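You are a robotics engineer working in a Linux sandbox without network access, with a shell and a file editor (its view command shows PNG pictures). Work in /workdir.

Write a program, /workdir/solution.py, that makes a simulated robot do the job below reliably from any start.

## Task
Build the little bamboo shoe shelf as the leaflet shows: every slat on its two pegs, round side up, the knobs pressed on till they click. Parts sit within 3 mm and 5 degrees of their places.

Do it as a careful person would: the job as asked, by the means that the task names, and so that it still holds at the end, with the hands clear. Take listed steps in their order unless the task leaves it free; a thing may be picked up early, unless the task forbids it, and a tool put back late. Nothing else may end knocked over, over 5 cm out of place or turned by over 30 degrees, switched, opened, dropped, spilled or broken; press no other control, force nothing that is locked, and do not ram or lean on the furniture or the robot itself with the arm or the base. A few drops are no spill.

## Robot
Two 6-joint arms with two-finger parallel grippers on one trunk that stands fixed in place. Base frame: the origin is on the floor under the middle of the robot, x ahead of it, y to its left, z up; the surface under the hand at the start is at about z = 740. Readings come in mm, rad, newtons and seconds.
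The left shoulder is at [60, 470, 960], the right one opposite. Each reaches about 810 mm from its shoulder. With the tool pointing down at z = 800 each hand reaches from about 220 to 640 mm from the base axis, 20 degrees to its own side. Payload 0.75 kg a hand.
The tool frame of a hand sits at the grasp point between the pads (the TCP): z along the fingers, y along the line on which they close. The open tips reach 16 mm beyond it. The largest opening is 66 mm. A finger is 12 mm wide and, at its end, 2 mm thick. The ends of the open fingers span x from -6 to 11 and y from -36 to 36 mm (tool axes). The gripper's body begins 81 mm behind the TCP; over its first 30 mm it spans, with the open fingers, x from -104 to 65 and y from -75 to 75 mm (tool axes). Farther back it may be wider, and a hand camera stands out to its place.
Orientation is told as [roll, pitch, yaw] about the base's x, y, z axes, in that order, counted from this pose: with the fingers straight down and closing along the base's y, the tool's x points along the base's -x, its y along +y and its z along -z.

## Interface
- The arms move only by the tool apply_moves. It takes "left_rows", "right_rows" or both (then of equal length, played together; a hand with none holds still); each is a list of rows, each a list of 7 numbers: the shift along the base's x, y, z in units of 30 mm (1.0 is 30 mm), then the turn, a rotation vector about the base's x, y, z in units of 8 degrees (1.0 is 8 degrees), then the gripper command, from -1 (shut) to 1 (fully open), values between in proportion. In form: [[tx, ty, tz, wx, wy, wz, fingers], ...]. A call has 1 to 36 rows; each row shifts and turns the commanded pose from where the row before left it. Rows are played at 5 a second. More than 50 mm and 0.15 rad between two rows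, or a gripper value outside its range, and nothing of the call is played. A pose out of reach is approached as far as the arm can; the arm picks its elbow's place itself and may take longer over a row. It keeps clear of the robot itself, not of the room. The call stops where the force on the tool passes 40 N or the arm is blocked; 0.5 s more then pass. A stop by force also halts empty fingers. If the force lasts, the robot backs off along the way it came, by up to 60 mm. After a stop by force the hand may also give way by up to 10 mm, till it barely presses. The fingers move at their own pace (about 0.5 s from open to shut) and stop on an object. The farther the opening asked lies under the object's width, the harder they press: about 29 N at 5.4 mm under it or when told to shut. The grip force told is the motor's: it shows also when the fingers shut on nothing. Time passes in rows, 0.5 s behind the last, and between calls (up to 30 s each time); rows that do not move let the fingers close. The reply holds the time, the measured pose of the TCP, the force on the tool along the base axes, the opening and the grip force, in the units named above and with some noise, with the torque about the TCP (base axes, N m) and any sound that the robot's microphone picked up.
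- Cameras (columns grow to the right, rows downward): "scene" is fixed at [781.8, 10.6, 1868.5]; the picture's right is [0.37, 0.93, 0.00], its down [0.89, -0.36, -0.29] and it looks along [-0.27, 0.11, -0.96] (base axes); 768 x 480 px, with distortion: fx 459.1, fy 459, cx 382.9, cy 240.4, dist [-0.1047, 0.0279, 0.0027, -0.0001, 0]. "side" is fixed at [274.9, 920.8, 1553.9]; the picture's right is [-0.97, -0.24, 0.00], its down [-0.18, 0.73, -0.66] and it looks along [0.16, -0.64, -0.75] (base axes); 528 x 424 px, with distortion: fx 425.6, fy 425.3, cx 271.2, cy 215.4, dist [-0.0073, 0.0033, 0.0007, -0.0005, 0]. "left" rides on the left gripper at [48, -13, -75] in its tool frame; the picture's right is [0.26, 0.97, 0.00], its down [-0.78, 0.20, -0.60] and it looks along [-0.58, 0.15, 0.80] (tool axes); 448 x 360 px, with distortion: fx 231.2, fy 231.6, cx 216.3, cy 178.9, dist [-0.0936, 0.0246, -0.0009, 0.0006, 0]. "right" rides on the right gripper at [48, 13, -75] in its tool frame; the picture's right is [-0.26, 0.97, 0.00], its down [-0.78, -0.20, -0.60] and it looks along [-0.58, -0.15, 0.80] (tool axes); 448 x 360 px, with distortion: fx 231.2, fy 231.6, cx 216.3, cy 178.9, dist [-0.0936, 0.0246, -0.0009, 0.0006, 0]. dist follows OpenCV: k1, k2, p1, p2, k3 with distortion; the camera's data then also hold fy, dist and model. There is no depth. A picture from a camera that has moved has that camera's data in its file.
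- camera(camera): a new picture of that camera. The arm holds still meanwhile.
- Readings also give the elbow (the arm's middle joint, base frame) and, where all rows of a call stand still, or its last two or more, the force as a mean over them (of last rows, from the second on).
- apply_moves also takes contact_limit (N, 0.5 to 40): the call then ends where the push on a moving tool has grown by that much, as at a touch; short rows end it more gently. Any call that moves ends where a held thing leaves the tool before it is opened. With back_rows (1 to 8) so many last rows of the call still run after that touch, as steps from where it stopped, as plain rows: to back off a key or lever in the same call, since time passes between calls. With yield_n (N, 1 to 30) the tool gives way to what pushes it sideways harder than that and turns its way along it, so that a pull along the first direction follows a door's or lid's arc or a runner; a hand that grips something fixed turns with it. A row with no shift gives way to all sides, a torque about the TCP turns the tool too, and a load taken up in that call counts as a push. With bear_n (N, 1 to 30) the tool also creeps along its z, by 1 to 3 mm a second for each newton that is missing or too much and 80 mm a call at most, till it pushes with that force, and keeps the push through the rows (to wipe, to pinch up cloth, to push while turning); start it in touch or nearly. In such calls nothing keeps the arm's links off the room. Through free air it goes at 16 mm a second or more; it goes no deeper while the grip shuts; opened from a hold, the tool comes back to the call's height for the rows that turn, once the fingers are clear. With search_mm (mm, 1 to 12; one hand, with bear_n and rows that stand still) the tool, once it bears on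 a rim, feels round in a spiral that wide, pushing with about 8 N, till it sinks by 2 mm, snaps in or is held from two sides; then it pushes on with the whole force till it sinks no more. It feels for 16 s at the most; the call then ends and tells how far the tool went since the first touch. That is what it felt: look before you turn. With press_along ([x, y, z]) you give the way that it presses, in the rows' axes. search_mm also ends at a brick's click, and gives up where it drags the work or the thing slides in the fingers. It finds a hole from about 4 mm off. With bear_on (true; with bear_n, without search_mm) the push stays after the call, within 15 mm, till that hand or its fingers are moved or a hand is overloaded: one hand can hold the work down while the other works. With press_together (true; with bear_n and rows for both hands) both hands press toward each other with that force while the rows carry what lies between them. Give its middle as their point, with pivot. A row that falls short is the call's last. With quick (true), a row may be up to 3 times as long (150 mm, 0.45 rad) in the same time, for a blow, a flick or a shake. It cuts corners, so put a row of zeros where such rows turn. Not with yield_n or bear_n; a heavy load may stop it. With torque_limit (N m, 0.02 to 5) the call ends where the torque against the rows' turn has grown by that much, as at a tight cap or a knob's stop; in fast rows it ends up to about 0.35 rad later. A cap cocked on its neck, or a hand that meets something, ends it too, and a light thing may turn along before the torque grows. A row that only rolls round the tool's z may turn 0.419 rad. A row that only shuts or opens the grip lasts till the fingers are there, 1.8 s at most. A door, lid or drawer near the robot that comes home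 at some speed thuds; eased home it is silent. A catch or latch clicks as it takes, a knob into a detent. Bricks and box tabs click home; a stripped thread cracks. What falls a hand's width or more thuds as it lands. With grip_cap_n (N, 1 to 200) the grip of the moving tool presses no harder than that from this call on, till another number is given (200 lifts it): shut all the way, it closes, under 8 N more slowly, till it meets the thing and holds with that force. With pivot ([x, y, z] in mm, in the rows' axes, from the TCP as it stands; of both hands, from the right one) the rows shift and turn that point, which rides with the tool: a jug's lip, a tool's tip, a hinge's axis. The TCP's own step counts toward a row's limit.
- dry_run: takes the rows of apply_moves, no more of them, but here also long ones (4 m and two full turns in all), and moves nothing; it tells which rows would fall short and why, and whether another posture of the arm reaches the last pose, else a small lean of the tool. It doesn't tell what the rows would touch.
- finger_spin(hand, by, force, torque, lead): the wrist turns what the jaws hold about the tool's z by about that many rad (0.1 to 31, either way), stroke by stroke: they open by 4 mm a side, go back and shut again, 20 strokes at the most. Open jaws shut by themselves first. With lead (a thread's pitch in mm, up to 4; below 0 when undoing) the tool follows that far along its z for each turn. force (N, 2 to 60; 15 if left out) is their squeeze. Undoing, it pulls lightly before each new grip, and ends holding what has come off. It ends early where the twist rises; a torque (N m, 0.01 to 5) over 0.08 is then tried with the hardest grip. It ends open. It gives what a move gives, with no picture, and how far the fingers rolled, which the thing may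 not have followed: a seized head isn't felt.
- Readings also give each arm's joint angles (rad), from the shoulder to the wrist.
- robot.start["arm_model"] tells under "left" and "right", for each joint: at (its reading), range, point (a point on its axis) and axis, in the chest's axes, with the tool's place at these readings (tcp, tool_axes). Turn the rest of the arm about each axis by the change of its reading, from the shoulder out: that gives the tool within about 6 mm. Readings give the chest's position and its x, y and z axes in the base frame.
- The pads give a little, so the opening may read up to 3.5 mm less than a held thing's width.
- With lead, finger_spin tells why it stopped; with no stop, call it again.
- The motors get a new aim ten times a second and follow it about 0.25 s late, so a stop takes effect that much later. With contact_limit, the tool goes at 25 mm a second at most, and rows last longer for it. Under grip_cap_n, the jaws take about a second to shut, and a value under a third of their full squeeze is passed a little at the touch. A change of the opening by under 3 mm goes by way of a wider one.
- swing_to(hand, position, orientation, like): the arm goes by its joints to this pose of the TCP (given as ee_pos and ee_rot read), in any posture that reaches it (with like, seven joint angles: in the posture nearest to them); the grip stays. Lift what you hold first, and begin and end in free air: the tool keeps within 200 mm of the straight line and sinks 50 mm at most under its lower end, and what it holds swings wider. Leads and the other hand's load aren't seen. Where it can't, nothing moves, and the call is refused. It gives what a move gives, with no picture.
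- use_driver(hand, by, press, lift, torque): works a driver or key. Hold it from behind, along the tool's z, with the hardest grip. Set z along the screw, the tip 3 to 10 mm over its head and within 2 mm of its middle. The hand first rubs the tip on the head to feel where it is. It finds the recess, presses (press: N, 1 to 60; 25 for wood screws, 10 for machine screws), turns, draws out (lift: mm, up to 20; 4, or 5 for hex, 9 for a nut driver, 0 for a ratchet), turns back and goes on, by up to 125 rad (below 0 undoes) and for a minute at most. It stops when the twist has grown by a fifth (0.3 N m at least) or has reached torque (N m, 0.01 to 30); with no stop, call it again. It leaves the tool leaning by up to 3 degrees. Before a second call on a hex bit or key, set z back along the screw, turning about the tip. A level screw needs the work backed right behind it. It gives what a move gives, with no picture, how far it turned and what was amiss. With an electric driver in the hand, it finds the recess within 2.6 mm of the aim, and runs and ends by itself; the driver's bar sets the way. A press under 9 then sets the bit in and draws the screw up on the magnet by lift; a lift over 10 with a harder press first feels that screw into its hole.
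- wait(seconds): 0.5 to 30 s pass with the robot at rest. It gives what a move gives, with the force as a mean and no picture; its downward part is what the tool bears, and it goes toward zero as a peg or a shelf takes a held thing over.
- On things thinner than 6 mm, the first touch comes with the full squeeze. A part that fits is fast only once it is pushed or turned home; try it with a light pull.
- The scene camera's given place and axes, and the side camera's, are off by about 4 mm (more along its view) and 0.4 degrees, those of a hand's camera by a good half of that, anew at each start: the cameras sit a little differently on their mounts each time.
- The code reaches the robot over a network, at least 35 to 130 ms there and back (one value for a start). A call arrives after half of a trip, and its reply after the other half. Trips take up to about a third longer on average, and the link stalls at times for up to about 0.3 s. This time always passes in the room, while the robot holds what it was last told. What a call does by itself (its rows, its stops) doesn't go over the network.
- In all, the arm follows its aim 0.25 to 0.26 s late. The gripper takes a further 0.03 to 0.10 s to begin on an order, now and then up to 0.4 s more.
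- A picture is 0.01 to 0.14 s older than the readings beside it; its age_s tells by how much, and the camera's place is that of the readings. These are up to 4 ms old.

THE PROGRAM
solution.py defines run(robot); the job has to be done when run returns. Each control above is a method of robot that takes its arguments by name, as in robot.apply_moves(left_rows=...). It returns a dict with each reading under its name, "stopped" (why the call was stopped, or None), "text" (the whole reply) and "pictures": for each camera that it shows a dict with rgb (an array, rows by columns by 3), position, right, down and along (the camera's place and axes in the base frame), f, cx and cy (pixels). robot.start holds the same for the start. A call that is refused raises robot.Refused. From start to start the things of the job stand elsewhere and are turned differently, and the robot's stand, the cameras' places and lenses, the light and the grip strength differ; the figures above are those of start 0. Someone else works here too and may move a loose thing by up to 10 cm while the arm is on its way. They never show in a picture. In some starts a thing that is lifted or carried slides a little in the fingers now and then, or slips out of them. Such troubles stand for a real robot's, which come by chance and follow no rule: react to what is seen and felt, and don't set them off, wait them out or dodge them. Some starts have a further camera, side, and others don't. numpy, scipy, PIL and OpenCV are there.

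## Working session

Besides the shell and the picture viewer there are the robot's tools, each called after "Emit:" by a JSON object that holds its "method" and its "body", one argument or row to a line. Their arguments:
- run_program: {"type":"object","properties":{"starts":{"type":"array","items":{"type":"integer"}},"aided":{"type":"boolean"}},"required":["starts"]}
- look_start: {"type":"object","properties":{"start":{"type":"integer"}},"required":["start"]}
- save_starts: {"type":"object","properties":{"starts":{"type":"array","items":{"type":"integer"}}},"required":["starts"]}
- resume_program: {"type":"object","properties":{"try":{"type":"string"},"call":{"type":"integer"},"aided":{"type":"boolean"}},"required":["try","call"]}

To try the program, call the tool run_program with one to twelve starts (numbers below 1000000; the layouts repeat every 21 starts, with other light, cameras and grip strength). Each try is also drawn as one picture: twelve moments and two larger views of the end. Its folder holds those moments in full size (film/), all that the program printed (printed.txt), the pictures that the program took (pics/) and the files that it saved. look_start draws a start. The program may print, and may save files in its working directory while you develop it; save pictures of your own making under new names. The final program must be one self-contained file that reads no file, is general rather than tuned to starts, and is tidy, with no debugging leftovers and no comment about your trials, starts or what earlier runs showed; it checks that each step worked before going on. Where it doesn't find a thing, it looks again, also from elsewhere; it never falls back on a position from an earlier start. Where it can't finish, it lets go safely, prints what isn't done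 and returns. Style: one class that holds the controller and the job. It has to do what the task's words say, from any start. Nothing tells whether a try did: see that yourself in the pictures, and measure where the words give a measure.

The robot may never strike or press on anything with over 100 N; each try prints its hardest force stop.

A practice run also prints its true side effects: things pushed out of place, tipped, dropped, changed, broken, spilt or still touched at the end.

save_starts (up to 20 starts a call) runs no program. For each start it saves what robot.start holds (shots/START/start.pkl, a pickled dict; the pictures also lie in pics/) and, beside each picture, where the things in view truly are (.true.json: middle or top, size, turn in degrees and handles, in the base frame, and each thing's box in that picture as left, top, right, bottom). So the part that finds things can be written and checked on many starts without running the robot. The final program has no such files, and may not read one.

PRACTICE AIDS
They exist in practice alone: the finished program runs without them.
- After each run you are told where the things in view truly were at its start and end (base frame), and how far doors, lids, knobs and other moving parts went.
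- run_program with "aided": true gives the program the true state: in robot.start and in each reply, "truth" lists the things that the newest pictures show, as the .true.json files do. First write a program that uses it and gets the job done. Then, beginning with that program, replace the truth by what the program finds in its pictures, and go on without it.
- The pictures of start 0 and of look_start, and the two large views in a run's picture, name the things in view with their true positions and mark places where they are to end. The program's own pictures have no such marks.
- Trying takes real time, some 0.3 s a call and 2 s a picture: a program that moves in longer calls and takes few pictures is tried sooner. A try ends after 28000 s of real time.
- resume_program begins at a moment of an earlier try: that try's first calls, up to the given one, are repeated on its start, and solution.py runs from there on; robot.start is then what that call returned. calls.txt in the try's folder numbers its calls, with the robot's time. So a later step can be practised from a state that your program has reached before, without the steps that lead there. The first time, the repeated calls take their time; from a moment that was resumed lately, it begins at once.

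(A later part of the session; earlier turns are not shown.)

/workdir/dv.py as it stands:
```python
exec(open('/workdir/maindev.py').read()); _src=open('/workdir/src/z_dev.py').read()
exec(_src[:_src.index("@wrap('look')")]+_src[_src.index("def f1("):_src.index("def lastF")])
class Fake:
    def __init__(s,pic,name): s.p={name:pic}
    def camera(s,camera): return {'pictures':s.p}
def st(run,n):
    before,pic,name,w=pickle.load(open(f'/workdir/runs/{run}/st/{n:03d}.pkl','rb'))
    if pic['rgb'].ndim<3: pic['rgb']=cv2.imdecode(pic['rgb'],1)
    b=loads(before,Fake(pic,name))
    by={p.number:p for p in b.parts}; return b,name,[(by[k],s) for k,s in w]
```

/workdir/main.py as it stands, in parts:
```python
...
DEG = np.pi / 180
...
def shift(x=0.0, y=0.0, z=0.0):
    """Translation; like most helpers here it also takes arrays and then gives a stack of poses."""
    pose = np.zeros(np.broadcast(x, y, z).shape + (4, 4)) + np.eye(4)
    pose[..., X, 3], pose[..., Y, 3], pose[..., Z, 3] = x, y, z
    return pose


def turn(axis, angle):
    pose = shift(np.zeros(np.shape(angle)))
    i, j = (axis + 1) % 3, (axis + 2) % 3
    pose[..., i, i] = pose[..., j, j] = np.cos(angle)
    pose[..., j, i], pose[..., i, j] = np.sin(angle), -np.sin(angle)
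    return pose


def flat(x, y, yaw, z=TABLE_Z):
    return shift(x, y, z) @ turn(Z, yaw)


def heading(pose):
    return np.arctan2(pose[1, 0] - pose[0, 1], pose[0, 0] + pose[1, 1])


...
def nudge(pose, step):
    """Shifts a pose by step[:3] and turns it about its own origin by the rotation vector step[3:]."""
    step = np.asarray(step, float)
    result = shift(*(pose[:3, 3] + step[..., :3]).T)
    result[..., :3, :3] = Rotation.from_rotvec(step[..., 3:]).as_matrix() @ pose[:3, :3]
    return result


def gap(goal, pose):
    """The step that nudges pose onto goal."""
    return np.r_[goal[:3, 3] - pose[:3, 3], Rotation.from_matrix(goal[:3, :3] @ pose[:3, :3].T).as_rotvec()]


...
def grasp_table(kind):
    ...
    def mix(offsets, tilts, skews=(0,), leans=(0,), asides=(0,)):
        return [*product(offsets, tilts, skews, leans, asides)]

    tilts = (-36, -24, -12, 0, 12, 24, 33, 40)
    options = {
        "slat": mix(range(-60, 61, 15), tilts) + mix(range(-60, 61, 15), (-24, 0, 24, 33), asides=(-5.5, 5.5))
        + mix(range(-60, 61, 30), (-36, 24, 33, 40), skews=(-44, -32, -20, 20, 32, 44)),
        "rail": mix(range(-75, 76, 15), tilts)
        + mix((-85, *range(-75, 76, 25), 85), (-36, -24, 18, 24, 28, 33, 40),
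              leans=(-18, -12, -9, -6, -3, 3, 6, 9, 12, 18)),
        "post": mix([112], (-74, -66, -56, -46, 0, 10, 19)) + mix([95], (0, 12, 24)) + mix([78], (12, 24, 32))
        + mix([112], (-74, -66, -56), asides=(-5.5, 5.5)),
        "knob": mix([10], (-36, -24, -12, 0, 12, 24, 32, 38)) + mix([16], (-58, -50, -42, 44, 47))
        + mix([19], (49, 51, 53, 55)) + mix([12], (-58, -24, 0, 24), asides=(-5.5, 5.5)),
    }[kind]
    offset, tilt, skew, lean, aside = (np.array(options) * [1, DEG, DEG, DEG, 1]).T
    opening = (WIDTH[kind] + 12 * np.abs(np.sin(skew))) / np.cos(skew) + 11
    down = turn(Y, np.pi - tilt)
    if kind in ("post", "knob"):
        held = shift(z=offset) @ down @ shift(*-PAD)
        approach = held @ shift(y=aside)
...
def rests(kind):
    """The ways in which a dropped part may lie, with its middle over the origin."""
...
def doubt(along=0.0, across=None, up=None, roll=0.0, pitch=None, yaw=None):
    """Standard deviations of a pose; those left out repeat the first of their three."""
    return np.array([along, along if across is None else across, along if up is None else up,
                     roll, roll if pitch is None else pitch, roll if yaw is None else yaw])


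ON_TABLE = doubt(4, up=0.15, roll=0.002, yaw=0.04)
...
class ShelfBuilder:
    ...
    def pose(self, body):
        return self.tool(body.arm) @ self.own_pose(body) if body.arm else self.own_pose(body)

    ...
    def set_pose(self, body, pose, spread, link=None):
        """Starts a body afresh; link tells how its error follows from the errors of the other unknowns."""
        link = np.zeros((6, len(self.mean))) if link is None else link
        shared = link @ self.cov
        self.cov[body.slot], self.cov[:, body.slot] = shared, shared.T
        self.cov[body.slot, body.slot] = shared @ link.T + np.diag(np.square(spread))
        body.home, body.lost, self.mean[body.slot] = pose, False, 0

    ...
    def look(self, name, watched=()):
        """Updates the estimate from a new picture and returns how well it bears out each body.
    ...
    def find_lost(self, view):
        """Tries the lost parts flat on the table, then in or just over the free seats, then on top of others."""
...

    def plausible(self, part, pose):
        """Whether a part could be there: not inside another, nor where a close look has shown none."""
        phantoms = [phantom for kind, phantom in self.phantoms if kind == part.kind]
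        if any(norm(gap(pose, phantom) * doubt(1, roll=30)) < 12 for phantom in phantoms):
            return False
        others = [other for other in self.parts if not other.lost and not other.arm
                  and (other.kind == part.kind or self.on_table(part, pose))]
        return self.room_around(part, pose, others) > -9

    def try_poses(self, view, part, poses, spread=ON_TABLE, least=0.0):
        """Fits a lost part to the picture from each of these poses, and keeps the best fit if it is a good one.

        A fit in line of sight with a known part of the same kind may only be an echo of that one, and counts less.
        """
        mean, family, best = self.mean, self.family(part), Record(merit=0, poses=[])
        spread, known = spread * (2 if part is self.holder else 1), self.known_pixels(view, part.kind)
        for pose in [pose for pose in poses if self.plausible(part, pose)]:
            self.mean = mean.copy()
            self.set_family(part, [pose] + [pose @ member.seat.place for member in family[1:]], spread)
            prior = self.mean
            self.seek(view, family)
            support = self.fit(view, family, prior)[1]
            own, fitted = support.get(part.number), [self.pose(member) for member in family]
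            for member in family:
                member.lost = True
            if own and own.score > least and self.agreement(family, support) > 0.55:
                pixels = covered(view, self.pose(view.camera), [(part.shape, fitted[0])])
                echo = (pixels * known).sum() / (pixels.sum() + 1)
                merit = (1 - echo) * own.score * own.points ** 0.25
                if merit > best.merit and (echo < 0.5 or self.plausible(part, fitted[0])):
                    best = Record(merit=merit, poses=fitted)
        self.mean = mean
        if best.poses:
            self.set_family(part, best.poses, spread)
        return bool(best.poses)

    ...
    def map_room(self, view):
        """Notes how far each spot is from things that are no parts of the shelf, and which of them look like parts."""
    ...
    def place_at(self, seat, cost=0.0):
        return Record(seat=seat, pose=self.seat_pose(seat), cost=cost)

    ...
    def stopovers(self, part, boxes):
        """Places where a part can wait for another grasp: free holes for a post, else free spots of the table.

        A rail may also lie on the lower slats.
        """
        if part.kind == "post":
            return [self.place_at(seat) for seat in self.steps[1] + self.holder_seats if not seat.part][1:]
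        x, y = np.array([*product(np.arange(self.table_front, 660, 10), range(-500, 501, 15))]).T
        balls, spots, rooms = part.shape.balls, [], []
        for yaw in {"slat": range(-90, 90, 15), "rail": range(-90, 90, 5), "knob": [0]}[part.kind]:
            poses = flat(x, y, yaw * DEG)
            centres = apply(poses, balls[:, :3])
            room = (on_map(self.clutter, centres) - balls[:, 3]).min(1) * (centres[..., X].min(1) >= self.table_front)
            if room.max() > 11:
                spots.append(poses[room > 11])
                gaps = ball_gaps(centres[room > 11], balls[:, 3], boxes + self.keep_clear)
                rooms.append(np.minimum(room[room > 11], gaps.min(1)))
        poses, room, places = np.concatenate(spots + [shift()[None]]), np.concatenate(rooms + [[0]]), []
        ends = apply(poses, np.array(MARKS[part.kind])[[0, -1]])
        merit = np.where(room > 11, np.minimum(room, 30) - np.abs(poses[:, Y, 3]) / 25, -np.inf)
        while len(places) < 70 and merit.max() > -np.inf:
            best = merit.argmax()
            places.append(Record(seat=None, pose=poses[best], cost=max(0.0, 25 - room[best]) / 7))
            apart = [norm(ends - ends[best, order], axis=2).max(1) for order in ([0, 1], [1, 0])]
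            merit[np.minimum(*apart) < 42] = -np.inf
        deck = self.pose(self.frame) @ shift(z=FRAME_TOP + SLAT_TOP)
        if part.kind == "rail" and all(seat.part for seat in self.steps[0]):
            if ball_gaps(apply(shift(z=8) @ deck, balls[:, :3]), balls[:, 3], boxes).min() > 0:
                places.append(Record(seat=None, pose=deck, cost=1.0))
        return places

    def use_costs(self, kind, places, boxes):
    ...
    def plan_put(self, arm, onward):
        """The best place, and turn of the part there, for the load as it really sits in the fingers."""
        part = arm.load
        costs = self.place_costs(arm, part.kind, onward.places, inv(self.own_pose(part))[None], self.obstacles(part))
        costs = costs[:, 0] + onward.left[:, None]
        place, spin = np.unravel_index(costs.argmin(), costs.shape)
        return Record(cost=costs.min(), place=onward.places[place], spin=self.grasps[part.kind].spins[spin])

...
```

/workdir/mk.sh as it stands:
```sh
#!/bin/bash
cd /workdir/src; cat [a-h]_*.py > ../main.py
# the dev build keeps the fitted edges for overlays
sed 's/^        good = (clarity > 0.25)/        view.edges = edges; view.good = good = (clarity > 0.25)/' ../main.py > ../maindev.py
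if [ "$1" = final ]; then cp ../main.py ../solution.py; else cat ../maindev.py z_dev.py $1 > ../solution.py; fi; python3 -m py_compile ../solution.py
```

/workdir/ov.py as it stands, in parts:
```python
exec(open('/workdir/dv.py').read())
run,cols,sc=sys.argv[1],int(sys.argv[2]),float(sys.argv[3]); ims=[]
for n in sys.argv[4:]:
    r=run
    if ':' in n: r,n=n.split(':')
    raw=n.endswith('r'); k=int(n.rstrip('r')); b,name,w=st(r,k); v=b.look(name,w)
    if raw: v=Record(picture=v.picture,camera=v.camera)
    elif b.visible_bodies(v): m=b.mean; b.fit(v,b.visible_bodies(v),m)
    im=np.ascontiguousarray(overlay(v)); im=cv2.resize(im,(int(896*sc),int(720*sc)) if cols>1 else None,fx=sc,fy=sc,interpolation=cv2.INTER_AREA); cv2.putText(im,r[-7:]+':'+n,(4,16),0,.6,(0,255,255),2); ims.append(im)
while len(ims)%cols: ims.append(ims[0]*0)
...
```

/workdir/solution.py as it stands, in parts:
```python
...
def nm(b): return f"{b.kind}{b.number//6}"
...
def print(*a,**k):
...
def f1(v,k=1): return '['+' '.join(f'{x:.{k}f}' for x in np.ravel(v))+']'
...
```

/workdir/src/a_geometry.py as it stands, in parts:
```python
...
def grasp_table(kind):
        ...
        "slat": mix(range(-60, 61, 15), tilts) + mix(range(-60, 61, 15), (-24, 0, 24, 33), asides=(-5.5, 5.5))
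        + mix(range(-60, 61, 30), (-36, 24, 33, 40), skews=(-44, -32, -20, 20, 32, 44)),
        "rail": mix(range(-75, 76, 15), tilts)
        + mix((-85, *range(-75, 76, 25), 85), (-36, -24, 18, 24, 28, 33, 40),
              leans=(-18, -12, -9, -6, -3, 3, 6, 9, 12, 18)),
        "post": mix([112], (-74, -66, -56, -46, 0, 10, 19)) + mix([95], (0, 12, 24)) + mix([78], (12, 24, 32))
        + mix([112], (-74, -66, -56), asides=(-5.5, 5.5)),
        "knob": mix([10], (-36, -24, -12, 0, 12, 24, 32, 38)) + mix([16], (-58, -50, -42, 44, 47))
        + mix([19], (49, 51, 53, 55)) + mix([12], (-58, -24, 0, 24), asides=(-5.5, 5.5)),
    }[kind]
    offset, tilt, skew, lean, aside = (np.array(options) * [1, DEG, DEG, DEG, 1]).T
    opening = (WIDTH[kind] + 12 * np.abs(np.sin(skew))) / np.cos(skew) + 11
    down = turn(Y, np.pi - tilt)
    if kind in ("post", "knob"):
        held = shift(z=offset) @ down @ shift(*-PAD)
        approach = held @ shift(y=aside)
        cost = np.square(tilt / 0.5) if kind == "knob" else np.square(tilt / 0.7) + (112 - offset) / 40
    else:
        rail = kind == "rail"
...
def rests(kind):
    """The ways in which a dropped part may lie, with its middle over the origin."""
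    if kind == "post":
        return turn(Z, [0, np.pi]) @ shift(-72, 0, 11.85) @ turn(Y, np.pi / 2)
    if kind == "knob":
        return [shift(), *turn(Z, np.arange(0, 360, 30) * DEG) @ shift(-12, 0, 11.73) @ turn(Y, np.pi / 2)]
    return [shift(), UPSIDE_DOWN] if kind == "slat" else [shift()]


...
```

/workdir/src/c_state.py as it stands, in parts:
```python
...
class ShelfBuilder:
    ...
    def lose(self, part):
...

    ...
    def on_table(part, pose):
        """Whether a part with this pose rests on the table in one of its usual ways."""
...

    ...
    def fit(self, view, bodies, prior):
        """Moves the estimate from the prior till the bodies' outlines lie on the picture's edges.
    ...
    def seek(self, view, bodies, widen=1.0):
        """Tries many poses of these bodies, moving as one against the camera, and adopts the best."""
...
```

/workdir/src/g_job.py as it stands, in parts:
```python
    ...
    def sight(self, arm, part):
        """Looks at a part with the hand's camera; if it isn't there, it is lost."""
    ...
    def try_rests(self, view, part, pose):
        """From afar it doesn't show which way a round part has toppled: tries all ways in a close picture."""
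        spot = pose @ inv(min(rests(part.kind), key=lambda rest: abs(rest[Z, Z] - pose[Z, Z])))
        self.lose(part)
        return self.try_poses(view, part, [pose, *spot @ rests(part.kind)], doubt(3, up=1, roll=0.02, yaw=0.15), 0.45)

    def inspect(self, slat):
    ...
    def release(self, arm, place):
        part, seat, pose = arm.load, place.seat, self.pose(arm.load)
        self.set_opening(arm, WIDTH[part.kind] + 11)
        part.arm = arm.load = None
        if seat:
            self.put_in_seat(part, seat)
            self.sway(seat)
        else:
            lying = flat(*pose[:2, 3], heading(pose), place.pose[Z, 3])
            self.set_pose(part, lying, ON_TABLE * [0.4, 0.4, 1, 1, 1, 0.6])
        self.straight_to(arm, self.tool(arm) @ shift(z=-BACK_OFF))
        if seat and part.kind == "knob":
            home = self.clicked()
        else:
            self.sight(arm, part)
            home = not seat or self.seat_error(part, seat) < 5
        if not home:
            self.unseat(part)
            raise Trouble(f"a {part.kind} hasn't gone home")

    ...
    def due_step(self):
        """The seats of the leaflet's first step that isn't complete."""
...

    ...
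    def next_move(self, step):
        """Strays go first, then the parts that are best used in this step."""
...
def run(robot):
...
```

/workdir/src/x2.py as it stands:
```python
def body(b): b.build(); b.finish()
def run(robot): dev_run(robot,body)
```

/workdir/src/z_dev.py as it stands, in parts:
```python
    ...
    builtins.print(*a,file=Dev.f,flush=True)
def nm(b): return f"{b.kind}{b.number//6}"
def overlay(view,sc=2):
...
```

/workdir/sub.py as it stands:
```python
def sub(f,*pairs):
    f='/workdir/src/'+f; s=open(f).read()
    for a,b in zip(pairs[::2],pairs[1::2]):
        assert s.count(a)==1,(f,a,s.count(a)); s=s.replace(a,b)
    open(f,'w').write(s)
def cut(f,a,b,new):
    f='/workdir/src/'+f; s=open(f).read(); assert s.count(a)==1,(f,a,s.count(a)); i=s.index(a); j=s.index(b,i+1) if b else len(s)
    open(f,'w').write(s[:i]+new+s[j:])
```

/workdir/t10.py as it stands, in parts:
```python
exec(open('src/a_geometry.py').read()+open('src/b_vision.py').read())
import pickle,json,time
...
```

View /workdir/v/a.png

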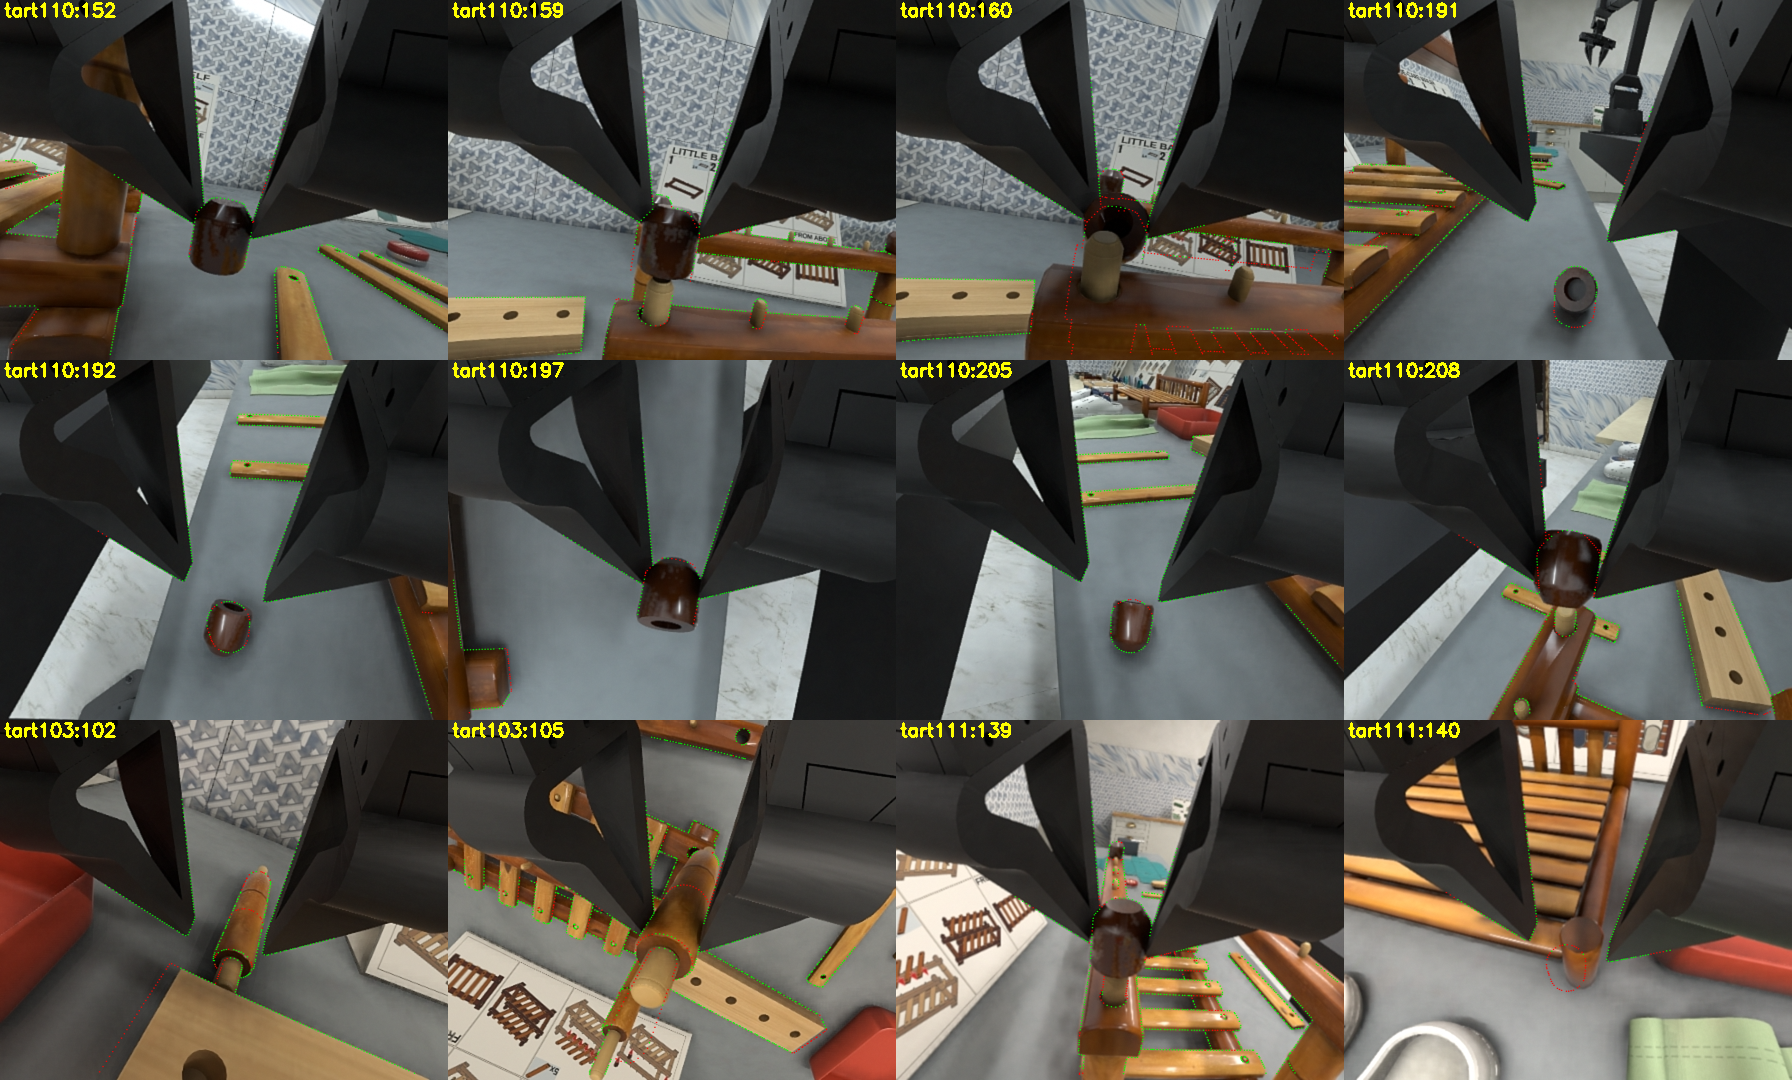

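```bash
cd /workdir && cp -r src src_bak11 && ./mk.sh final && cp solution.py final_027.py && cat > e.py <<'E'
from sub import *
sub('a_geometry.py','''        + mix([112], (-74, -66, -56), asides=(-5.5, 5.5)),
''','''        + mix([112], (-74, -66, -56), asides=(-5.5, 5.5)) + mix((50, 72), (-114, -90, 90, 102, 114, 124)),
''')
sub('f_plan.py','''        """Places where a part can wait for another grasp: free holes for a post, else free spots of the table.

        A rail may also lie on the lower slats.
        """
        if part.kind == "post":
            return [self.place_at(seat) for seat in self.steps[1] + self.holder_seats if not seat.part][1:]
''','''        """Places where a part can wait for another grasp: free holes for a post, else free spots of the table.

        A rail may also lie on the lower slats, and a fallen post on the table.
        """
        holes = [self.place_at(seat) for seat in self.steps[1] + self.holder_seats
                 if seat.kind == part.kind and not seat.part][1:]
        if part.kind == "post" and not part.strayed:
            return holes
''','''        for yaw in {"slat": range(-90, 90, 15), "rail": range(-90, 90, 5), "knob": [0]}[part.kind]:
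            poses = flat(x, y, yaw * DEG)
''','''        yaws = {"slat": range(-90, 90, 15), "rail": range(-90, 90, 5), "post": range(90, 271, 30), "knob": [0]}
        for yaw in yaws[part.kind]:
            poses = flat(x, y, yaw * DEG) @ rests(part.kind)[0]
''','''                places.append(Record(seat=None, pose=deck, cost=1.0))
        return places
''','''                places.append(Record(seat=None, pose=deck, cost=1.0))
        return holes + places
''')
sub('g_job.py','''            lying = flat(*pose[:2, 3], heading(pose), place.pose[Z, 3])
            self.set_pose(part, lying, ON_TABLE * [0.4, 0.4, 1, 1, 1, 0.6])
''','''            error = min((gap(pose, place.pose @ spin) for spin in self.grasps[part.kind].spins), key=norm)
            self.set_pose(part, nudge(place.pose, error * doubt(1, up=0, yaw=1)), ON_TABLE * [0.4, 0.4, 1, 1, 1, 0.6])
''','''        return self.try_poses(view, part, [pose, *spot @ rests(part.kind)], doubt(3, up=1, roll=0.02, yaw=0.15), 0.45)
''','''        poses = [pose, *spot @ rests(part.kind)]
        return self.try_poses(view, part, poses, doubt(3, up=1, roll=0.02, yaw=0.15), least=0.45, afresh=True)
''')
cut('e_survey.py','    def plausible(','        others = [','''    def ruled_out(self, part, pose):
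        """How often a part that seemed to have this pose was given up."""
        return sum(norm(gap(pose, phantom) * doubt(1, roll=30)) < 12
                   for kind, phantom in self.phantoms if kind == part.kind)

    def plausible(self, part, pose, afresh):
        """Whether a part could be there: not inside another nor, unless judged afresh, where it was ruled out."""
        if self.ruled_out(part, pose) and not afresh:
            return False
''')
sub('e_survey.py','spread=ON_TABLE, least=0.0):','spread=ON_TABLE, least=0.0, afresh=False):','if self.plausible(part, pose)]','if self.plausible(part, pose, afresh)]',
'''                if merit > best.merit and (echo < 0.5 or self.plausible(part, fitted[0])):
''','''                suspect = echo >= 0.5 or self.ruled_out(part, fitted[0]) > 1
                if merit > best.merit and (not suspect or self.plausible(part, fitted[0], afresh)):
''')
E
python3 e.py && ./mk.sh x2.py; grep -n "heading(\|plausible(" main.py; grep -n "^MARKS" -A2 main.py; grep -n 'c308 scene\|c312 scene' runs/027_start103/dev.txt; cat src/x6.py; cat > t113.py <<'E'
exec(open('/workdir/dv.py').read())
b,name,w=st('027_start103',97); v=b.look(name,w); b.find_lost(v); b.map_room(v)
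p=[p for p in b.parts if nm(p)=='post28'][0]; print(p.lost,p.strayed,f1(b.pose(p)[:3,3]),f1(b.pose(p)[:3,2],2))
for k in range(2):
    t=time.time(); m=b.next_move(b.due_step()); T=b.grasps['post']; print(nm(m.part),m.arm.name,m.cost,T.tilt[m.grasp]/DEG,T.offset[m.grasp],f1((b.pose(p)@m.spin@T.approach[m.grasp])[:3,1:].T,2),'%.1fs'%(time.time()-t))
a=m.arm; a.load=p; p.arm=a; b.set_pose(p,inv(T.held[m.grasp]),doubt()); pl=b.plan_put(a,m.onward); print(pl.cost,f1(pl.place.pose[:3,2:].T,2),f1((pl.place.pose@pl.spin@T.held[m.grasp])[:3,1:].T,2))
b,name,w=st('027_start103',102); p=w[0][0]; b.sight(b.arms[0],p); print('close look',f1(b.pose(p)[:3,2:].T,2))
E
export OMP_NUM_THREADS=1; python3 t113.py
```

```text
65:def heading(pose):
1148:    def plausible(self, part, pose, afresh):
1163:        for pose in [pose for pose in poses if self.plausible(part, pose, afresh)]:
1177:                if merit > best.merit and (not suspect or self.plausible(part, fitted[0], afresh)):
28:MARKS = {"slat": [(-RAIL_X, 0, 0), (RAIL_X, 0, 0)], "rail": [(0, -HOLE_Y, 0), (0, HOLE_Y, 0)],
29-         "post": [(0, 0, 0)], "knob": [(0, 0, 0)]}
30-
391:  look#97 c308 scene agree 0.95 n21  0.3s
403:  look#101 c312 scene agree 0.95 n21  0.3s
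Dev.drop=None; Dev.drops=0
@wrap('put')
def _(old,self,arm,p):
    if Dev.drops<6 and Dev.rng.random()<{'slat':.13,'post':.3,'rail':.2,'knob':.3}[arm.load.kind]: Dev.drop=Dev.rng.integers(4,19)
    return old(self,arm,p)
@wrap('play')
def _(old,self,arm,commands,rest=2,**o):
    if Dev.drop is None or not arm.load: return old(self,arm,commands,rest,**o)
    commands=list(commands); k=max(1,min(Dev.drop,len(commands)-3)); Dev.drop=None; Dev.drops+=1; rows=[]
    for i,c in enumerate(commands[:k+2]):
        step,arm.command=gap(c,arm.command),c; rows.append([*step[:3]/30,*step[3:]/(8*DEG),-1 if i<k else 0.2])
    reply=self.robot.apply_moves(**{arm.name+'_rows':np.array(rows).tolist()}); reading=self.read_tool(reply,arm.name)
    arm.command,arm.way,arm.opening,arm.parked=reading,np.zeros(6),0,False; self.note_tool(arm,reading); L('DROP',nm(arm.load),k,f1(self.pose(arm.load)[:3,3],0)); raise Trouble('dropped on purpose')
def body(b):
    Dev.rng=np.random.default_rng(int(abs(sum(b.robot.start['left_ee_pos']))*10)+int(b.robot.start['pictures']['scene']['rgb'].sum()%100000)); b.build(); b.finish()
def run(robot): dev_run(robot,body)
False True [609.3 420.3 751.8] [0.99 -0.14 -0.00]
post28 left 17.5389427973236 102.0 50.0 [0.14 0.99 -0.00 0.21 -0.03 -0.98 660.00 413.30 764.36] 0.7s
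post28 left 17.664779818427668 102.0 50.0 [0.13 0.96 0.26 0.24 0.22 -0.94 659.55 410.09 763.94] 0.7s
6.9495514866349355 [-1.00 0.00 0.00 462.84 340.00 751.85] [-0.00 -0.97 -0.26 -0.21 0.25 -0.94 411.62 336.76 763.95]
close look [0.99 -0.14 -0.01 609.86 420.37 752.20]
```

```bash
cd /workdir && sed -n '/^def heading/,+3p' src/a_geometry.py; sed -n '/^TABLE, DARK/,$p' src/a_geometry.py; grep -E 'look#.*knob42' runs/027_start110/dev.txt | sed -n '/look#21[6-9]/,+18p' | cut -c1-100 | head -22
```

```text
def heading(pose):
    return np.arctan2(pose[1, 0] - pose[0, 1], pose[0, 0] + pose[1, 1])


TABLE, DARK, LIGHT, PEG, HOLE, POST, KNOB, BLOCK, FINGER, LINE = range(10)
COLOURS = np.array([(128, 128, 128), (125, 62, 27), (200, 142, 60), (167, 130, 77), (32, 20, 12),
                    (150, 88, 32), (62, 38, 30), (170, 132, 82), (34, 34, 34), (32, 20, 12)], float)


def contrast(inner, outer):
    """Channel weights that best tell two colours apart under changing light; zeros if they look alike."""
    spread = sum(colour[:, :, None] * colour[:, None] for colour in (inner, outer)) / 16 + 64 * np.eye(3) + 64
    weights = solve(spread, (inner - outer)[..., None])[..., 0]
    strength = (weights * (inner - outer)).sum(1, keepdims=True)
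    return weights * (strength > 3) / np.maximum(strength, 3)


def lathe(profile, x=0.0, y=0.0, z=0.0, sides=16):
    stretch = 2 / (1 + np.cos(np.pi / sides))
    return np.array([(x + stretch * radius * np.cos(angle), y + stretch * radius * np.sin(angle), z + height)
                     for radius, height in profile for angle in np.arange(sides) * 2 * np.pi / sides])


def beam(profile, half_length, axis, across=0.0, z=0.0):
    points = np.array([(end * half_length, across + side * width, z + height)
                       for width, height in profile for side in (-1, 1) for end in (-1, 1)])
    return points if axis == X else points[:, [1, 0, 2]]


def rail_solids(x=0.0, z=0.0):
    profile = [(12.6, 0), (13.23, 0.64), (13.23, 13.5), (12.3, 16.2), (10.6, 17.3), (2, 19.6)]
    holes = [(lathe([(6.4, 19.5), (6.4, 19.7)], x, end * HOLE_Y, z, 20), HOLE) for end in (-1, 1)]
    pegs = [(lathe([(2.82, 18.8), (2.82, 28.1), (2.0, 30.05)], x, k * PEG_PITCH, z, 12), PEG) for k in range(-2, 3)]
    return [(beam(profile, 161.5, Y, x, z), DARK)] + holes + pegs


def finger_solids(way):
    blade = [(x, y, 16) for x in (-1.1, 8.7) for y in (0, 1.8)]
    blade += [(x, y, -38) for x in (-19.4, 20.5) for y in (4.7, 21.8)]
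    root = [(x, y, z) for x, z in ((22, -34), (30, -45), (30, -58), (24, -90), (-27, -90), (-27, -50), (-21, -34))
            for y in (4, 25)]
    return [(np.array(blade) * [1, way, 1], FINGER), (np.array(root, float) * [1, way, 1], None)]


def box_balls(centre, half):
    """Balls (x, y, z, radius, margin wanted) in a row along a box."""
    radius, way = np.median(half), np.eye(3)[half.argmax()]
    length = half.max() - radius
    return [(*(centre + way * at), radius, 2) for at in np.linspace(-length, length, 2 + int(length / 9))]


def model(solids, boxes=()):
    """A shape made of convex solids (corners, material), with points along all edges that may show.

    A solid without material only hides things; light bamboo has dark ends.
    The boxes (centre, half size) are what the hands avoid.
    """
    shape = Record(solids=[], boxes=np.array(boxes, float).reshape(-1, 2, 3))
    samples = []
    for number, (corners, material) in enumerate(solids):
        hull = ConvexHull(corners)
        centre = (corners.min(0) + corners.max(0)) / 2
        shape.solids.append(Record(planes=np.unique(hull.equations.round(4), axis=0), corners=corners,
                                   centre=centre, radius=norm(corners - centre, axis=1).max(),
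                                   material=FINGER if material is None else material))
        normals, girth = hull.equations[:, :3], np.median(np.ptp(corners, axis=0))
        for face, corner in product(range(len(normals)), range(3)):
            other = hull.neighbors[face, corner]
            start, end = corners[np.delete(hull.simplices[face], corner)]
            length = norm(end - start)
            if material is not None and other > face and length > 0.5 and normals[face] @ normals[other] < 0.99999:
                count = max(1, round(length / 1.5))
                sides = [DARK if material == LIGHT and abs(normals[k, X]) > 0.99 else material for k in (face, other)]
                samples += [np.r_[start + (k + 0.5) / count * (end - start), (end - start) / length,
                                  normals[face], normals[other], number, *sides, girth] for k in range(count)]
    shape.samples, shape.balls = np.array(samples), np.array([ball for box in shape.boxes for ball in box_balls(*box)])
    return shape


def models():
    cross_bar = [(14, 0), (14.6, 0.64), (14.6, 11.2), (12.7, 13.2), (9.3, 14.1)]
    slat = [(beam([(11.7, 0), (11.7, 5.03), (10.05, 6.8), (7, 7.7), (2, 8.37)], 84.8, X), LIGHT)]
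    slat += [(lathe([(3.33, -0.15), (3.33, 0.15)], end * RAIL_X, z=z), HOLE) for end in (-1, 1) for z in (0, 8.35)]
    post = [(lathe([(11.85, POST_FOOT), (11.85, 126.2)], sides=24), POST),
            (lathe([(10.9, 127.6), (10.9, 127.7)], sides=24), KNOB),
            (lathe([(12.15, 87.05), (12.15, 87.15)], sides=24), LINE),
            (lathe([(5.44, 128.3), (5.44, 160.25), (3.6, POST_LENGTH)]), PEG),
            (lathe([(3.76, 0), (5.33, 3.8), (5.33, POST_FOOT + 1)]), PEG)]
    return {
        "frame": model(rail_solids(-RAIL_X, 15.7) + rail_solids(RAIL_X, 15.7)
                       + [(beam(cross_bar, 93.7, X, end * HOLE_Y), DARK) for end in (-1, 1)],
                       [box for way in (-1, 1) for box in (((way * RAIL_X, 0, 18), (13.5, 162, 18)),
                                                           ((way * RAIL_X, 0, 41), (3, 103, 5)),
                                                           ((0, way * HOLE_Y, 8), (94, 15, 8)))]),
        "rail": model(rail_solids(), [((0, 0, 10), (13.3, 162, 10)), ((0, 0, 25), (3, 103, 5))]),
        "slat": model(slat, [((0, 0, 4.2), (85, 11.7, 4.2))]),
        "post": model(post, [((0, 0, 72), (11.5, 11.5, 54)), ((0, 0, 82), (5.4, 5.4, 82))]),
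        "knob": model([(lathe([(11.73, 0), (11.73, 19.5), (7.05, 26)], sides=24), KNOB)],
                      [((0, 0, 13), (11.4, 11.4, 13))]),
        "holder": model([(beam([(33.7, 0), (33.7, HOLDER_TOP)], 111, Y), BLOCK)], [((0, 0, 12.5), (34, 111, 12.5))]),
        "finger-": model(finger_solids(-1)),
        "finger+": model(finger_solids(1)),
    }


  look#217 c724 left agree 0.92 n5 knob42:0.71/0.54/45 0.4s
  look#218 c726 left agree 0.78 n4 knob42:0.45/0.34/49 0.5s
  look#220 c732 left agree 0.86 n5 knob42:0.56/0.42/45 0.4s
  look#221 c734 left agree 0.90 n9 knob42:0.78/0.53/45 0.4s
  look#222 c736 left agree 0.75 n6 knob42:0.33/0.18/58 0.6s
  look#224 c744 left agree 0.56 n3 knob42:0.56/0.42/48 finger-13:0.41/0.43/61 0.6s
  look#225 c747 left agree 0.95 n8 knob42:0.77/0.58/48 0.5s
  look#226 c749 left agree 0.84 n6 knob42:0.50/0.39/56 0.4s
  look#228 c757 left agree 0.77 n6 knob42:0.44/0.39/48 0.5s
  look#229 c760 left agree 0.70 n9 slat31:0.17/0.20/18 slat32:0.47/0.31/17 knob42:0.59/0.45/44 finge
  look#230 c762 left agree 0.80 n9 knob42:0.72/0.58/54 finger-13:0.43/0.52/61 0.9s
  look#231 c769 left agree 0.76 n6 slat31:0.51/0.49/53 knob42:0.64/0.53/42 finger-13:0.27/0.27/48 fi
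  look#232 c771 left agree 0.92 n13 frame23:0.99/0.85/70 knob42:0.31/0.21/39 0.6s
  look#234 c779 left agree 0.90 n3 knob42:0.90/0.82/49 0.1s
  look#235 c781 left agree 0.69 n4 knob42:0.63/0.56/52 0.8s
  look#236 c785 left agree 1.00 n3 knob42:0.82/0.65/44 finger-13:0.47/0.45/47 0.4s
  look#237 c787 left agree 0.88 n11 frame23:0.97/0.85/192 rail30:0.55/0.36/55 knob42:0.83/0.71/42 0.
  look#238 c789 left agree 0.90 n12 frame23:0.99/0.85/188 knob42:0.88/0.76/40 0.2s
  look#239 c794 left agree 0.91 n11 frame23:1.00/0.84/200 knob42:0.83/0.70/42 0.2s
```

```bash
cd /workdir && cat > t114.py <<'E'
exec(open('/workdir/dv.py').read())
print('      az  el | stand',*[f'{a:4d}' for a in range(0,360,30)])
for n,c in [(191,(267,168)),(192,(267,168)),(194,(267,168)),(195,(267,168)),(196,(267,168)),(205,(266,173)),(206,(266,173))]+[(k,(260,175)) for k in (217,218,220,221,222,224,225,226,228,229,230)]+[(234,(256,240)),(235,(256,240))]:
    b,name,w=st('027_start110',n); p=w[0][0]; b.lose(p); v=b.look(name); mean=b.mean; out=[]
    e=b.pose(v.camera)[:3,3]-[*c,752]
    for r in rests('knob'):
        b.mean=mean.copy(); b.set_pose(p,flat(*c,0)@r,doubt(3,up=1,roll=0.02,yaw=0.15)); pr=b.mean; b.seek(v,[p]); s=b.fit(v,[p],pr)[1].get(p.number); out.append(s.score if s else 0)
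    print(n,'%5.0f %3.0f |'%(np.arctan2(e[1],e[0])/DEG,np.arcsin(e[2]/norm(e))/DEG),' '.join(f'{x*100:3.0f}'+('*' if x==max(out) else ' ') for x in out),'%.0f'%norm(e))
E
export OMP_NUM_THREADS=1; python3 t114.py; python3 ov.py 027_start110 4 0.5 195 196 217 221 222 225 229 230
```

```text
      az  el | stand    0   30   60   90  120  150  180  210  240  270  300  330
191    81  39 |  48*  28   39   44   43   39   30   33   36   41   33   41   14  147
192   -76  70 |  39   34   36   26   34   34   32   34   29   59*  56   53   34  140
194   -70  72 |  40   38   26   39   40   35   35   30   34   60   64   65*  39  140
195   -69  56 |  32   40   37   26   39   27   20   32   28   55   54   61*  36  152
196   -66  61 |  28   38   38   39   35   27   49   27   34   50   45   52*  39  128
205  -112  59 |  61*  54   29   37   39   32   57   53   42   53   58   31   57  143
206  -114  56 |  51   47   25   37   41   25   31   52   52   56*  52   37   53  124
217   -87  84 |  58*  22   43   40   38   26   32   32   52   48   49   30   31  139
218   -87  79 |  38   39   36   33   37   26   37   31   58*  56   55   31   34  122
220    49  82 |  41   35   43   42   41   30   35   30   51   50   53*  30   33  144
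221   -98  28 |  40   33   49   53   57*  32   19   32   39   50   52   30   34  147
222   -84  29 |  26   31   39   39   38   20   23   16   26   33   40*  24   31  125
224    61  72 |  43   43   45   47   38   25   25   42   52   55*  49   37   27  138
225  -101  23 |  44   34   57   57   56   35   20   23   38   60   62*  18   28  146
226   -87  23 |  29   29   40   48*  36   22   21   26   29   47   40   34   30  125
228    86  70 |  28   39   47   53   51   33   33   29   55*  52   44   35   33  142
229    62  18 |  39   51   47   44   51*  38   30   37   37   44   48   12   42  149
230    73  16 |  46   25   34   34   43   37   30   32   19   67*  64   39   38  123
234    52  71 |  70*  27   37   26   27   23   37   36   35   35   46   39   35  142
235    39  68 |  59*  34   27   36   22   35   43   25   22   31   37   43   36  124
```

View /workdir/v/a.png

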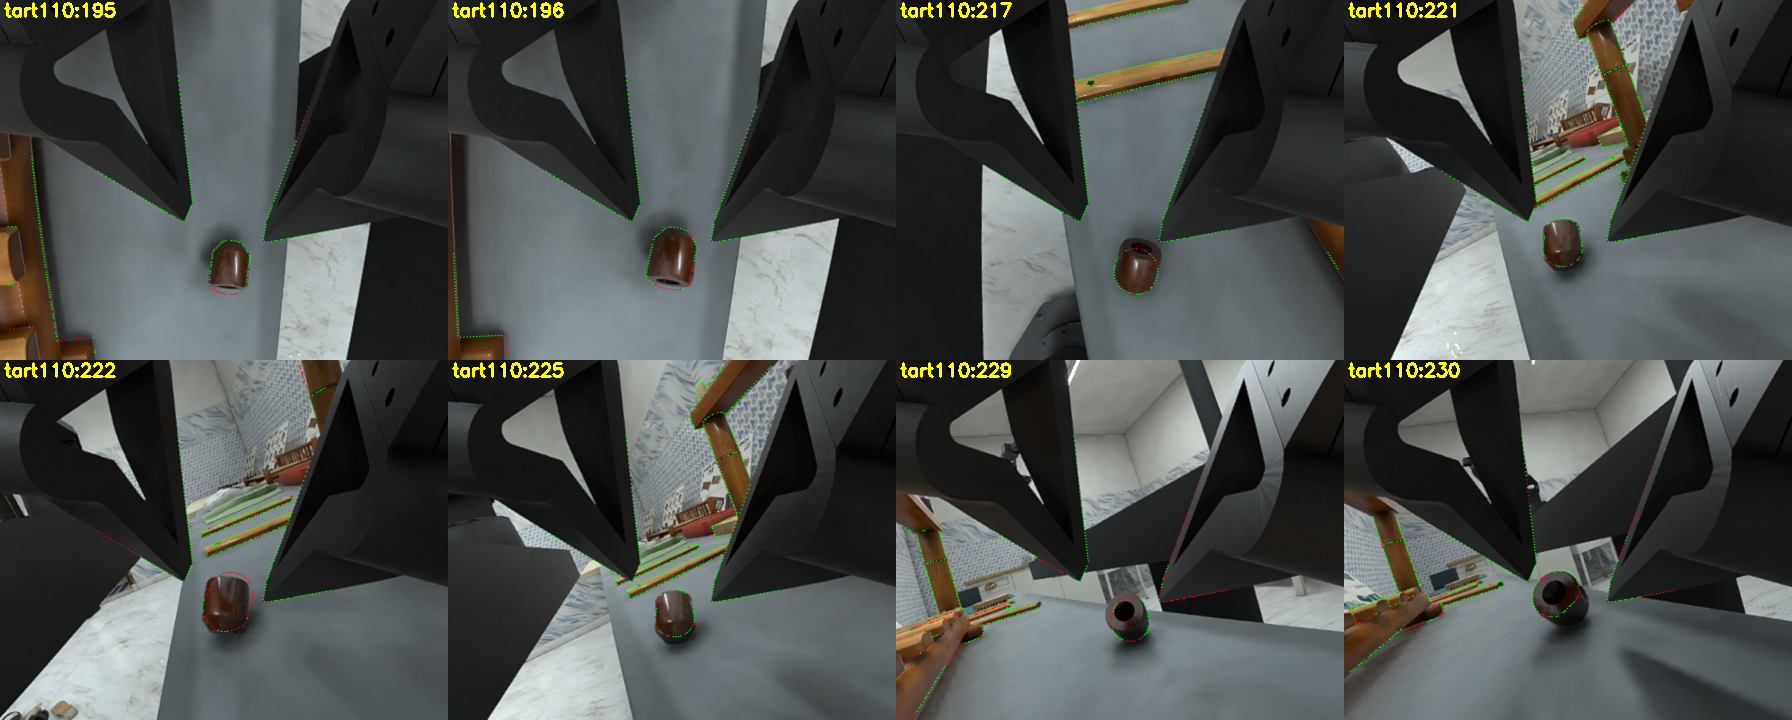

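```bash
cd /workdir && cp -r src src_bak12 && cat > t115.py <<'E'
exec(open('/workdir/dv.py').read())
import glob,re
R=[shift(),shift(z=26)@turn(X,np.pi)]+[turn(Z,a*DEG)@shift(z=h)@turn(Y,t*DEG)@shift(z=-12) for t,h in((90,11.73),(125.75,13.9)) for a in range(0,360,30)]
def go(run,n,c=None):
    b,name,w=st(run,n); p=w[0][0]
    if c is None: c=b.pose(p)[:2,3]
    b.lose(p); v=b.look(name); mean=b.mean; out=[]; e=b.pose(v.camera)[:3,3]-[*c,752]
    for r in R:
        b.mean=mean.copy(); b.set_pose(p,flat(*c,0)@r,doubt(3,up=1,roll=0.02,yaw=0.15)); pr=b.mean; b.seek(v,[p]); s=b.fit(v,[p],pr)[1].get(p.number); out.append(s.score*(s.points/50)**.25 if s else 0)
    o=np.array(out)*100; print(run[-8:],n,'el %2.0f stand %2.0f top %2.0f lie %2.0f chamfer %2.0f@%d'%(np.arcsin(e[2]/norm(e))/DEG,o[0],o[1],o[2:14].max(),o[14:].max(),30*o[14:].argmax()),flush=True)
if sys.argv[1]=='a':
    for n,c in [(k,(267,168)) for k in (191,192,194,195)]+[(205,(266,173)),(206,(266,173))]+[(k,(260,175)) for k in (217,220,221,224,225,228,229)]+[(234,(256,240))]: go('027_start110',n,c)
else:
    for r in sorted(glob.glob('runs/02[67]_start*'))[:20]:
        T=open(r+'/dev.txt').read(); m=re.findall(r'PICK c\d+ knob.*? 7[34]\d\].*\n(?:.*\n){1,3}?  look#(\d+)',T); go(r[5:],int(m[1]))
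E
export OMP_NUM_THREADS=1; (python3 t115.py a > s0.log 2>&1 & python3 t115.py b > s1.log 2>&1; wait); cat s0.log s1.log
```

```text
start110 191 el 39 stand 50 top 34 lie 49 chamfer 81@270
start110 192 el 70 stand 39 top 45 lie 62 chamfer 77@270
start110 194 el 72 stand 40 top 28 lie 70 chamfer 84@240
start110 195 el 56 stand 31 top 24 lie 59 chamfer 76@240
start110 205 el 59 stand 61 top 59 lie 62 chamfer 88@240
start110 206 el 56 stand 53 top 66 lie 61 chamfer 82@270
start110 217 el 84 stand 57 top 31 lie 50 chamfer 79@210
start110 220 el 82 stand 40 top 32 lie 55 chamfer 92@270
start110 221 el 28 stand 41 top 38 lie 57 chamfer 94@240
start110 224 el 72 stand 43 top 47 lie 58 chamfer 91@240
start110 225 el 23 stand 45 top 43 lie 60 chamfer 95@240
start110 228 el 70 stand 28 top 25 lie 53 chamfer 92@240
start110 229 el 18 stand 40 top 44 lie 51 chamfer 79@240
start110 234 el 71 stand 70 top 63 lie 42 chamfer 48@270
start100 72 el 70 stand 62 top 46 lie 41 chamfer 49@330
start101 92 el 46 stand 97 top 58 lie 72 chamfer 53@30
start106 60 el 70 stand 64 top 65 lie 40 chamfer 47@0
start107 57 el 71 stand 63 top 38 lie 42 chamfer 44@90
start108 124 el 79 stand 83 top 68 lie 45 chamfer 45@90
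_start91 117 el 83 stand 98 top 68 lie 47 chamfer 46@90
_start92 121 el 82 stand 96 top 72 lie 48 chamfer 46@150
_start93 180 el 70 stand  0 top  0 lie  0 chamfer  0@0
_start95 57 el 83 stand 95 top 82 lie 37 chamfer 44@150
_start97 139 el 79 stand 81 top 63 lie 41 chamfer 46@120
_start98 56 el 70 stand 57 top 52 lie 41 chamfer 42@210
_start99 157 el 34 stand 100 top 50 lie 62 chamfer 60@150
start100 66 el 71 stand 60 top 51 lie 44 chamfer 45@330
start102 119 el 83 stand 98 top 66 lie 41 chamfer 44@90
Traceback (most recent call last):
  File "/workdir/t115.py", line 15, in <module>
    T=open(r+'/dev.txt').read(); m=re.findall(r'PICK c\d+ knob.*? 7[34]\d\].*\n(?:.*\n){1,3}?  look#(\d+)',T); go(r[5:],int(m[1]))
                                                                                                                            ~^^^
IndexError: list index out of range
```

```bash
cd /workdir && cat > e.py <<'E'
from sub import *
sub('a_geometry.py','''mix([12], (-58, -24, 0, 24), asides=(-5.5, 5.5)),
''','''mix([12], (-58, -24, 0, 24), asides=(-5.5, 5.5))
        + mix([13], (-104, -88, -74, 90, 104)),
''','''        return [shift(), *turn(Z, np.arange(0, 360, 30) * DEG) @ shift(-12, 0, 11.73) @ turn(Y, np.pi / 2)]
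''','''        on_side, on_chamfer = shift(z=11.73) @ turn(Y, np.pi / 2), shift(z=13.9) @ turn(Y, 125.75 * DEG)
        return [shift()] + [turn(Z, yaw * DEG) @ toppled @ shift(z=-12)
                            for toppled in (on_side, on_chamfer) for yaw in range(0, 360, 30)]
''','''def heading(pose):
    return np.arctan2(pose[1, 0] - pose[0, 1], pose[0, 0] + pose[1, 1])


''','')
sub('z_dev.py','def nm(b):','def heading(pose): return np.arctan2(pose[1, 0] - pose[0, 1], pose[0, 0] + pose[1, 1])\ndef nm(b):')
sub('f_plan.py','''        return holes + places
''','''        if part.kind == "knob" and part.strayed:
            places += [Record(seat=None, pose=place.pose @ turn(Z, 2.4 * k) @ rests("knob")[1], cost=place.cost + 4)
                       for k, place in enumerate(places)]
        return holes + places
''','and a fallen post on the table.','and a fallen post or knob on its side.')
E
python3 e.py && ./mk.sh x2.py; cat > t116.py <<'E'
exec(open('/workdir/dv.py').read())
for c in eval(sys.argv[1]):
  for k in range(13,25,2):
    b,name,w=st('027_start110',194); p=w[0][0]; p.setbacks=1; p.sighted=True; b.set_pose(p,flat(*c,0)@rests('knob')[k],ON_TABLE); t=time.time(); T=b.grasps['knob']
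    try: m=b.next_move(b.due_step())
    except Trouble as e: print(c,k,e); continue
    a=m.arm; s=f'{c} {k} {nm(m.part)} {a.name} {m.cost:.1f} tilt {T.tilt[m.grasp]/DEG if m.part is p else 0:.0f} {time.time()-t:.1f}s'
    if m.part is not p: print(s); continue
    a.load=p; p.arm=a; b.set_pose(p,inv(T.held[m.grasp]),doubt()); pl=b.plan_put(a,m.onward); print(s,'%.1f'%pl.cost,bool(pl.place.seat),f1(pl.place.pose[:3,2:].T,1))
b,name,w=st('027_start110',205); p=w[0][0]; b.sight(b.arms[0],p); print('close look',f1(b.pose(p)[:3,2:].T,2),b.on_table(p,b.pose(p)))
E
export OMP_NUM_THREADS=1; (python3 t116.py '[(267,168)]' > s0.log 2>&1 & python3 t116.py '[(450,-220)]' > s1.log 2>&1; wait); cat s0.log s1.log
```

```text
(267, 168) 13 knob42 left 15.8 tilt -104 2.7s 0.0 True [-0.0 0.0 1.0 379.4 233.0 905.4]
(267, 168) 15 knob42 left 11.5 tilt 90 2.7s 0.0 True [-0.0 0.0 1.0 379.4 233.0 905.4]
(267, 168) 17 knob42 left 9.0 tilt -74 2.6s 0.0 True [-0.0 0.0 1.0 379.4 233.0 905.4]
(267, 168) 19 no knob can be brought to its place
(267, 168) 21 knob42 left 10.4 tilt 90 2.7s 0.0 True [-0.0 0.0 1.0 379.4 233.0 905.4]
(267, 168) 23 knob42 left 12.9 tilt 90 2.5s 0.0 True [-0.0 0.0 1.0 379.4 233.0 905.4]
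close look [-0.33 -0.73 -0.60 268.66 180.62 760.39] True
(450, -220) 13 knob42 right 24.8 tilt 90 2.7s 14.0 False [-0.9 0.4 0.0 317.1 -54.6 751.7]
(450, -220) 15 knob42 right 26.6 tilt 104 2.7s 11.9 False [0.3 1.0 0.0 262.4 73.5 751.7]
(450, -220) 17 knob42 right 22.5 tilt -74 2.6s 14.2 False [-0.9 0.4 0.0 317.1 -54.6 751.7]
(450, -220) 19 knob42 right 22.3 tilt -74 2.5s 14.2 False [-0.9 0.4 0.0 317.1 -54.6 751.7]
(450, -220) 21 knob42 right 21.9 tilt -74 2.6s 14.2 False [-0.9 0.4 0.0 317.1 -54.6 751.7]
(450, -220) 23 knob42 right 22.2 tilt -74 2.5s 14.2 False [-0.9 0.4 0.0 317.1 -54.6 751.7]
close look [-0.33 -0.73 -0.60 268.66 180.62 760.39] True
```

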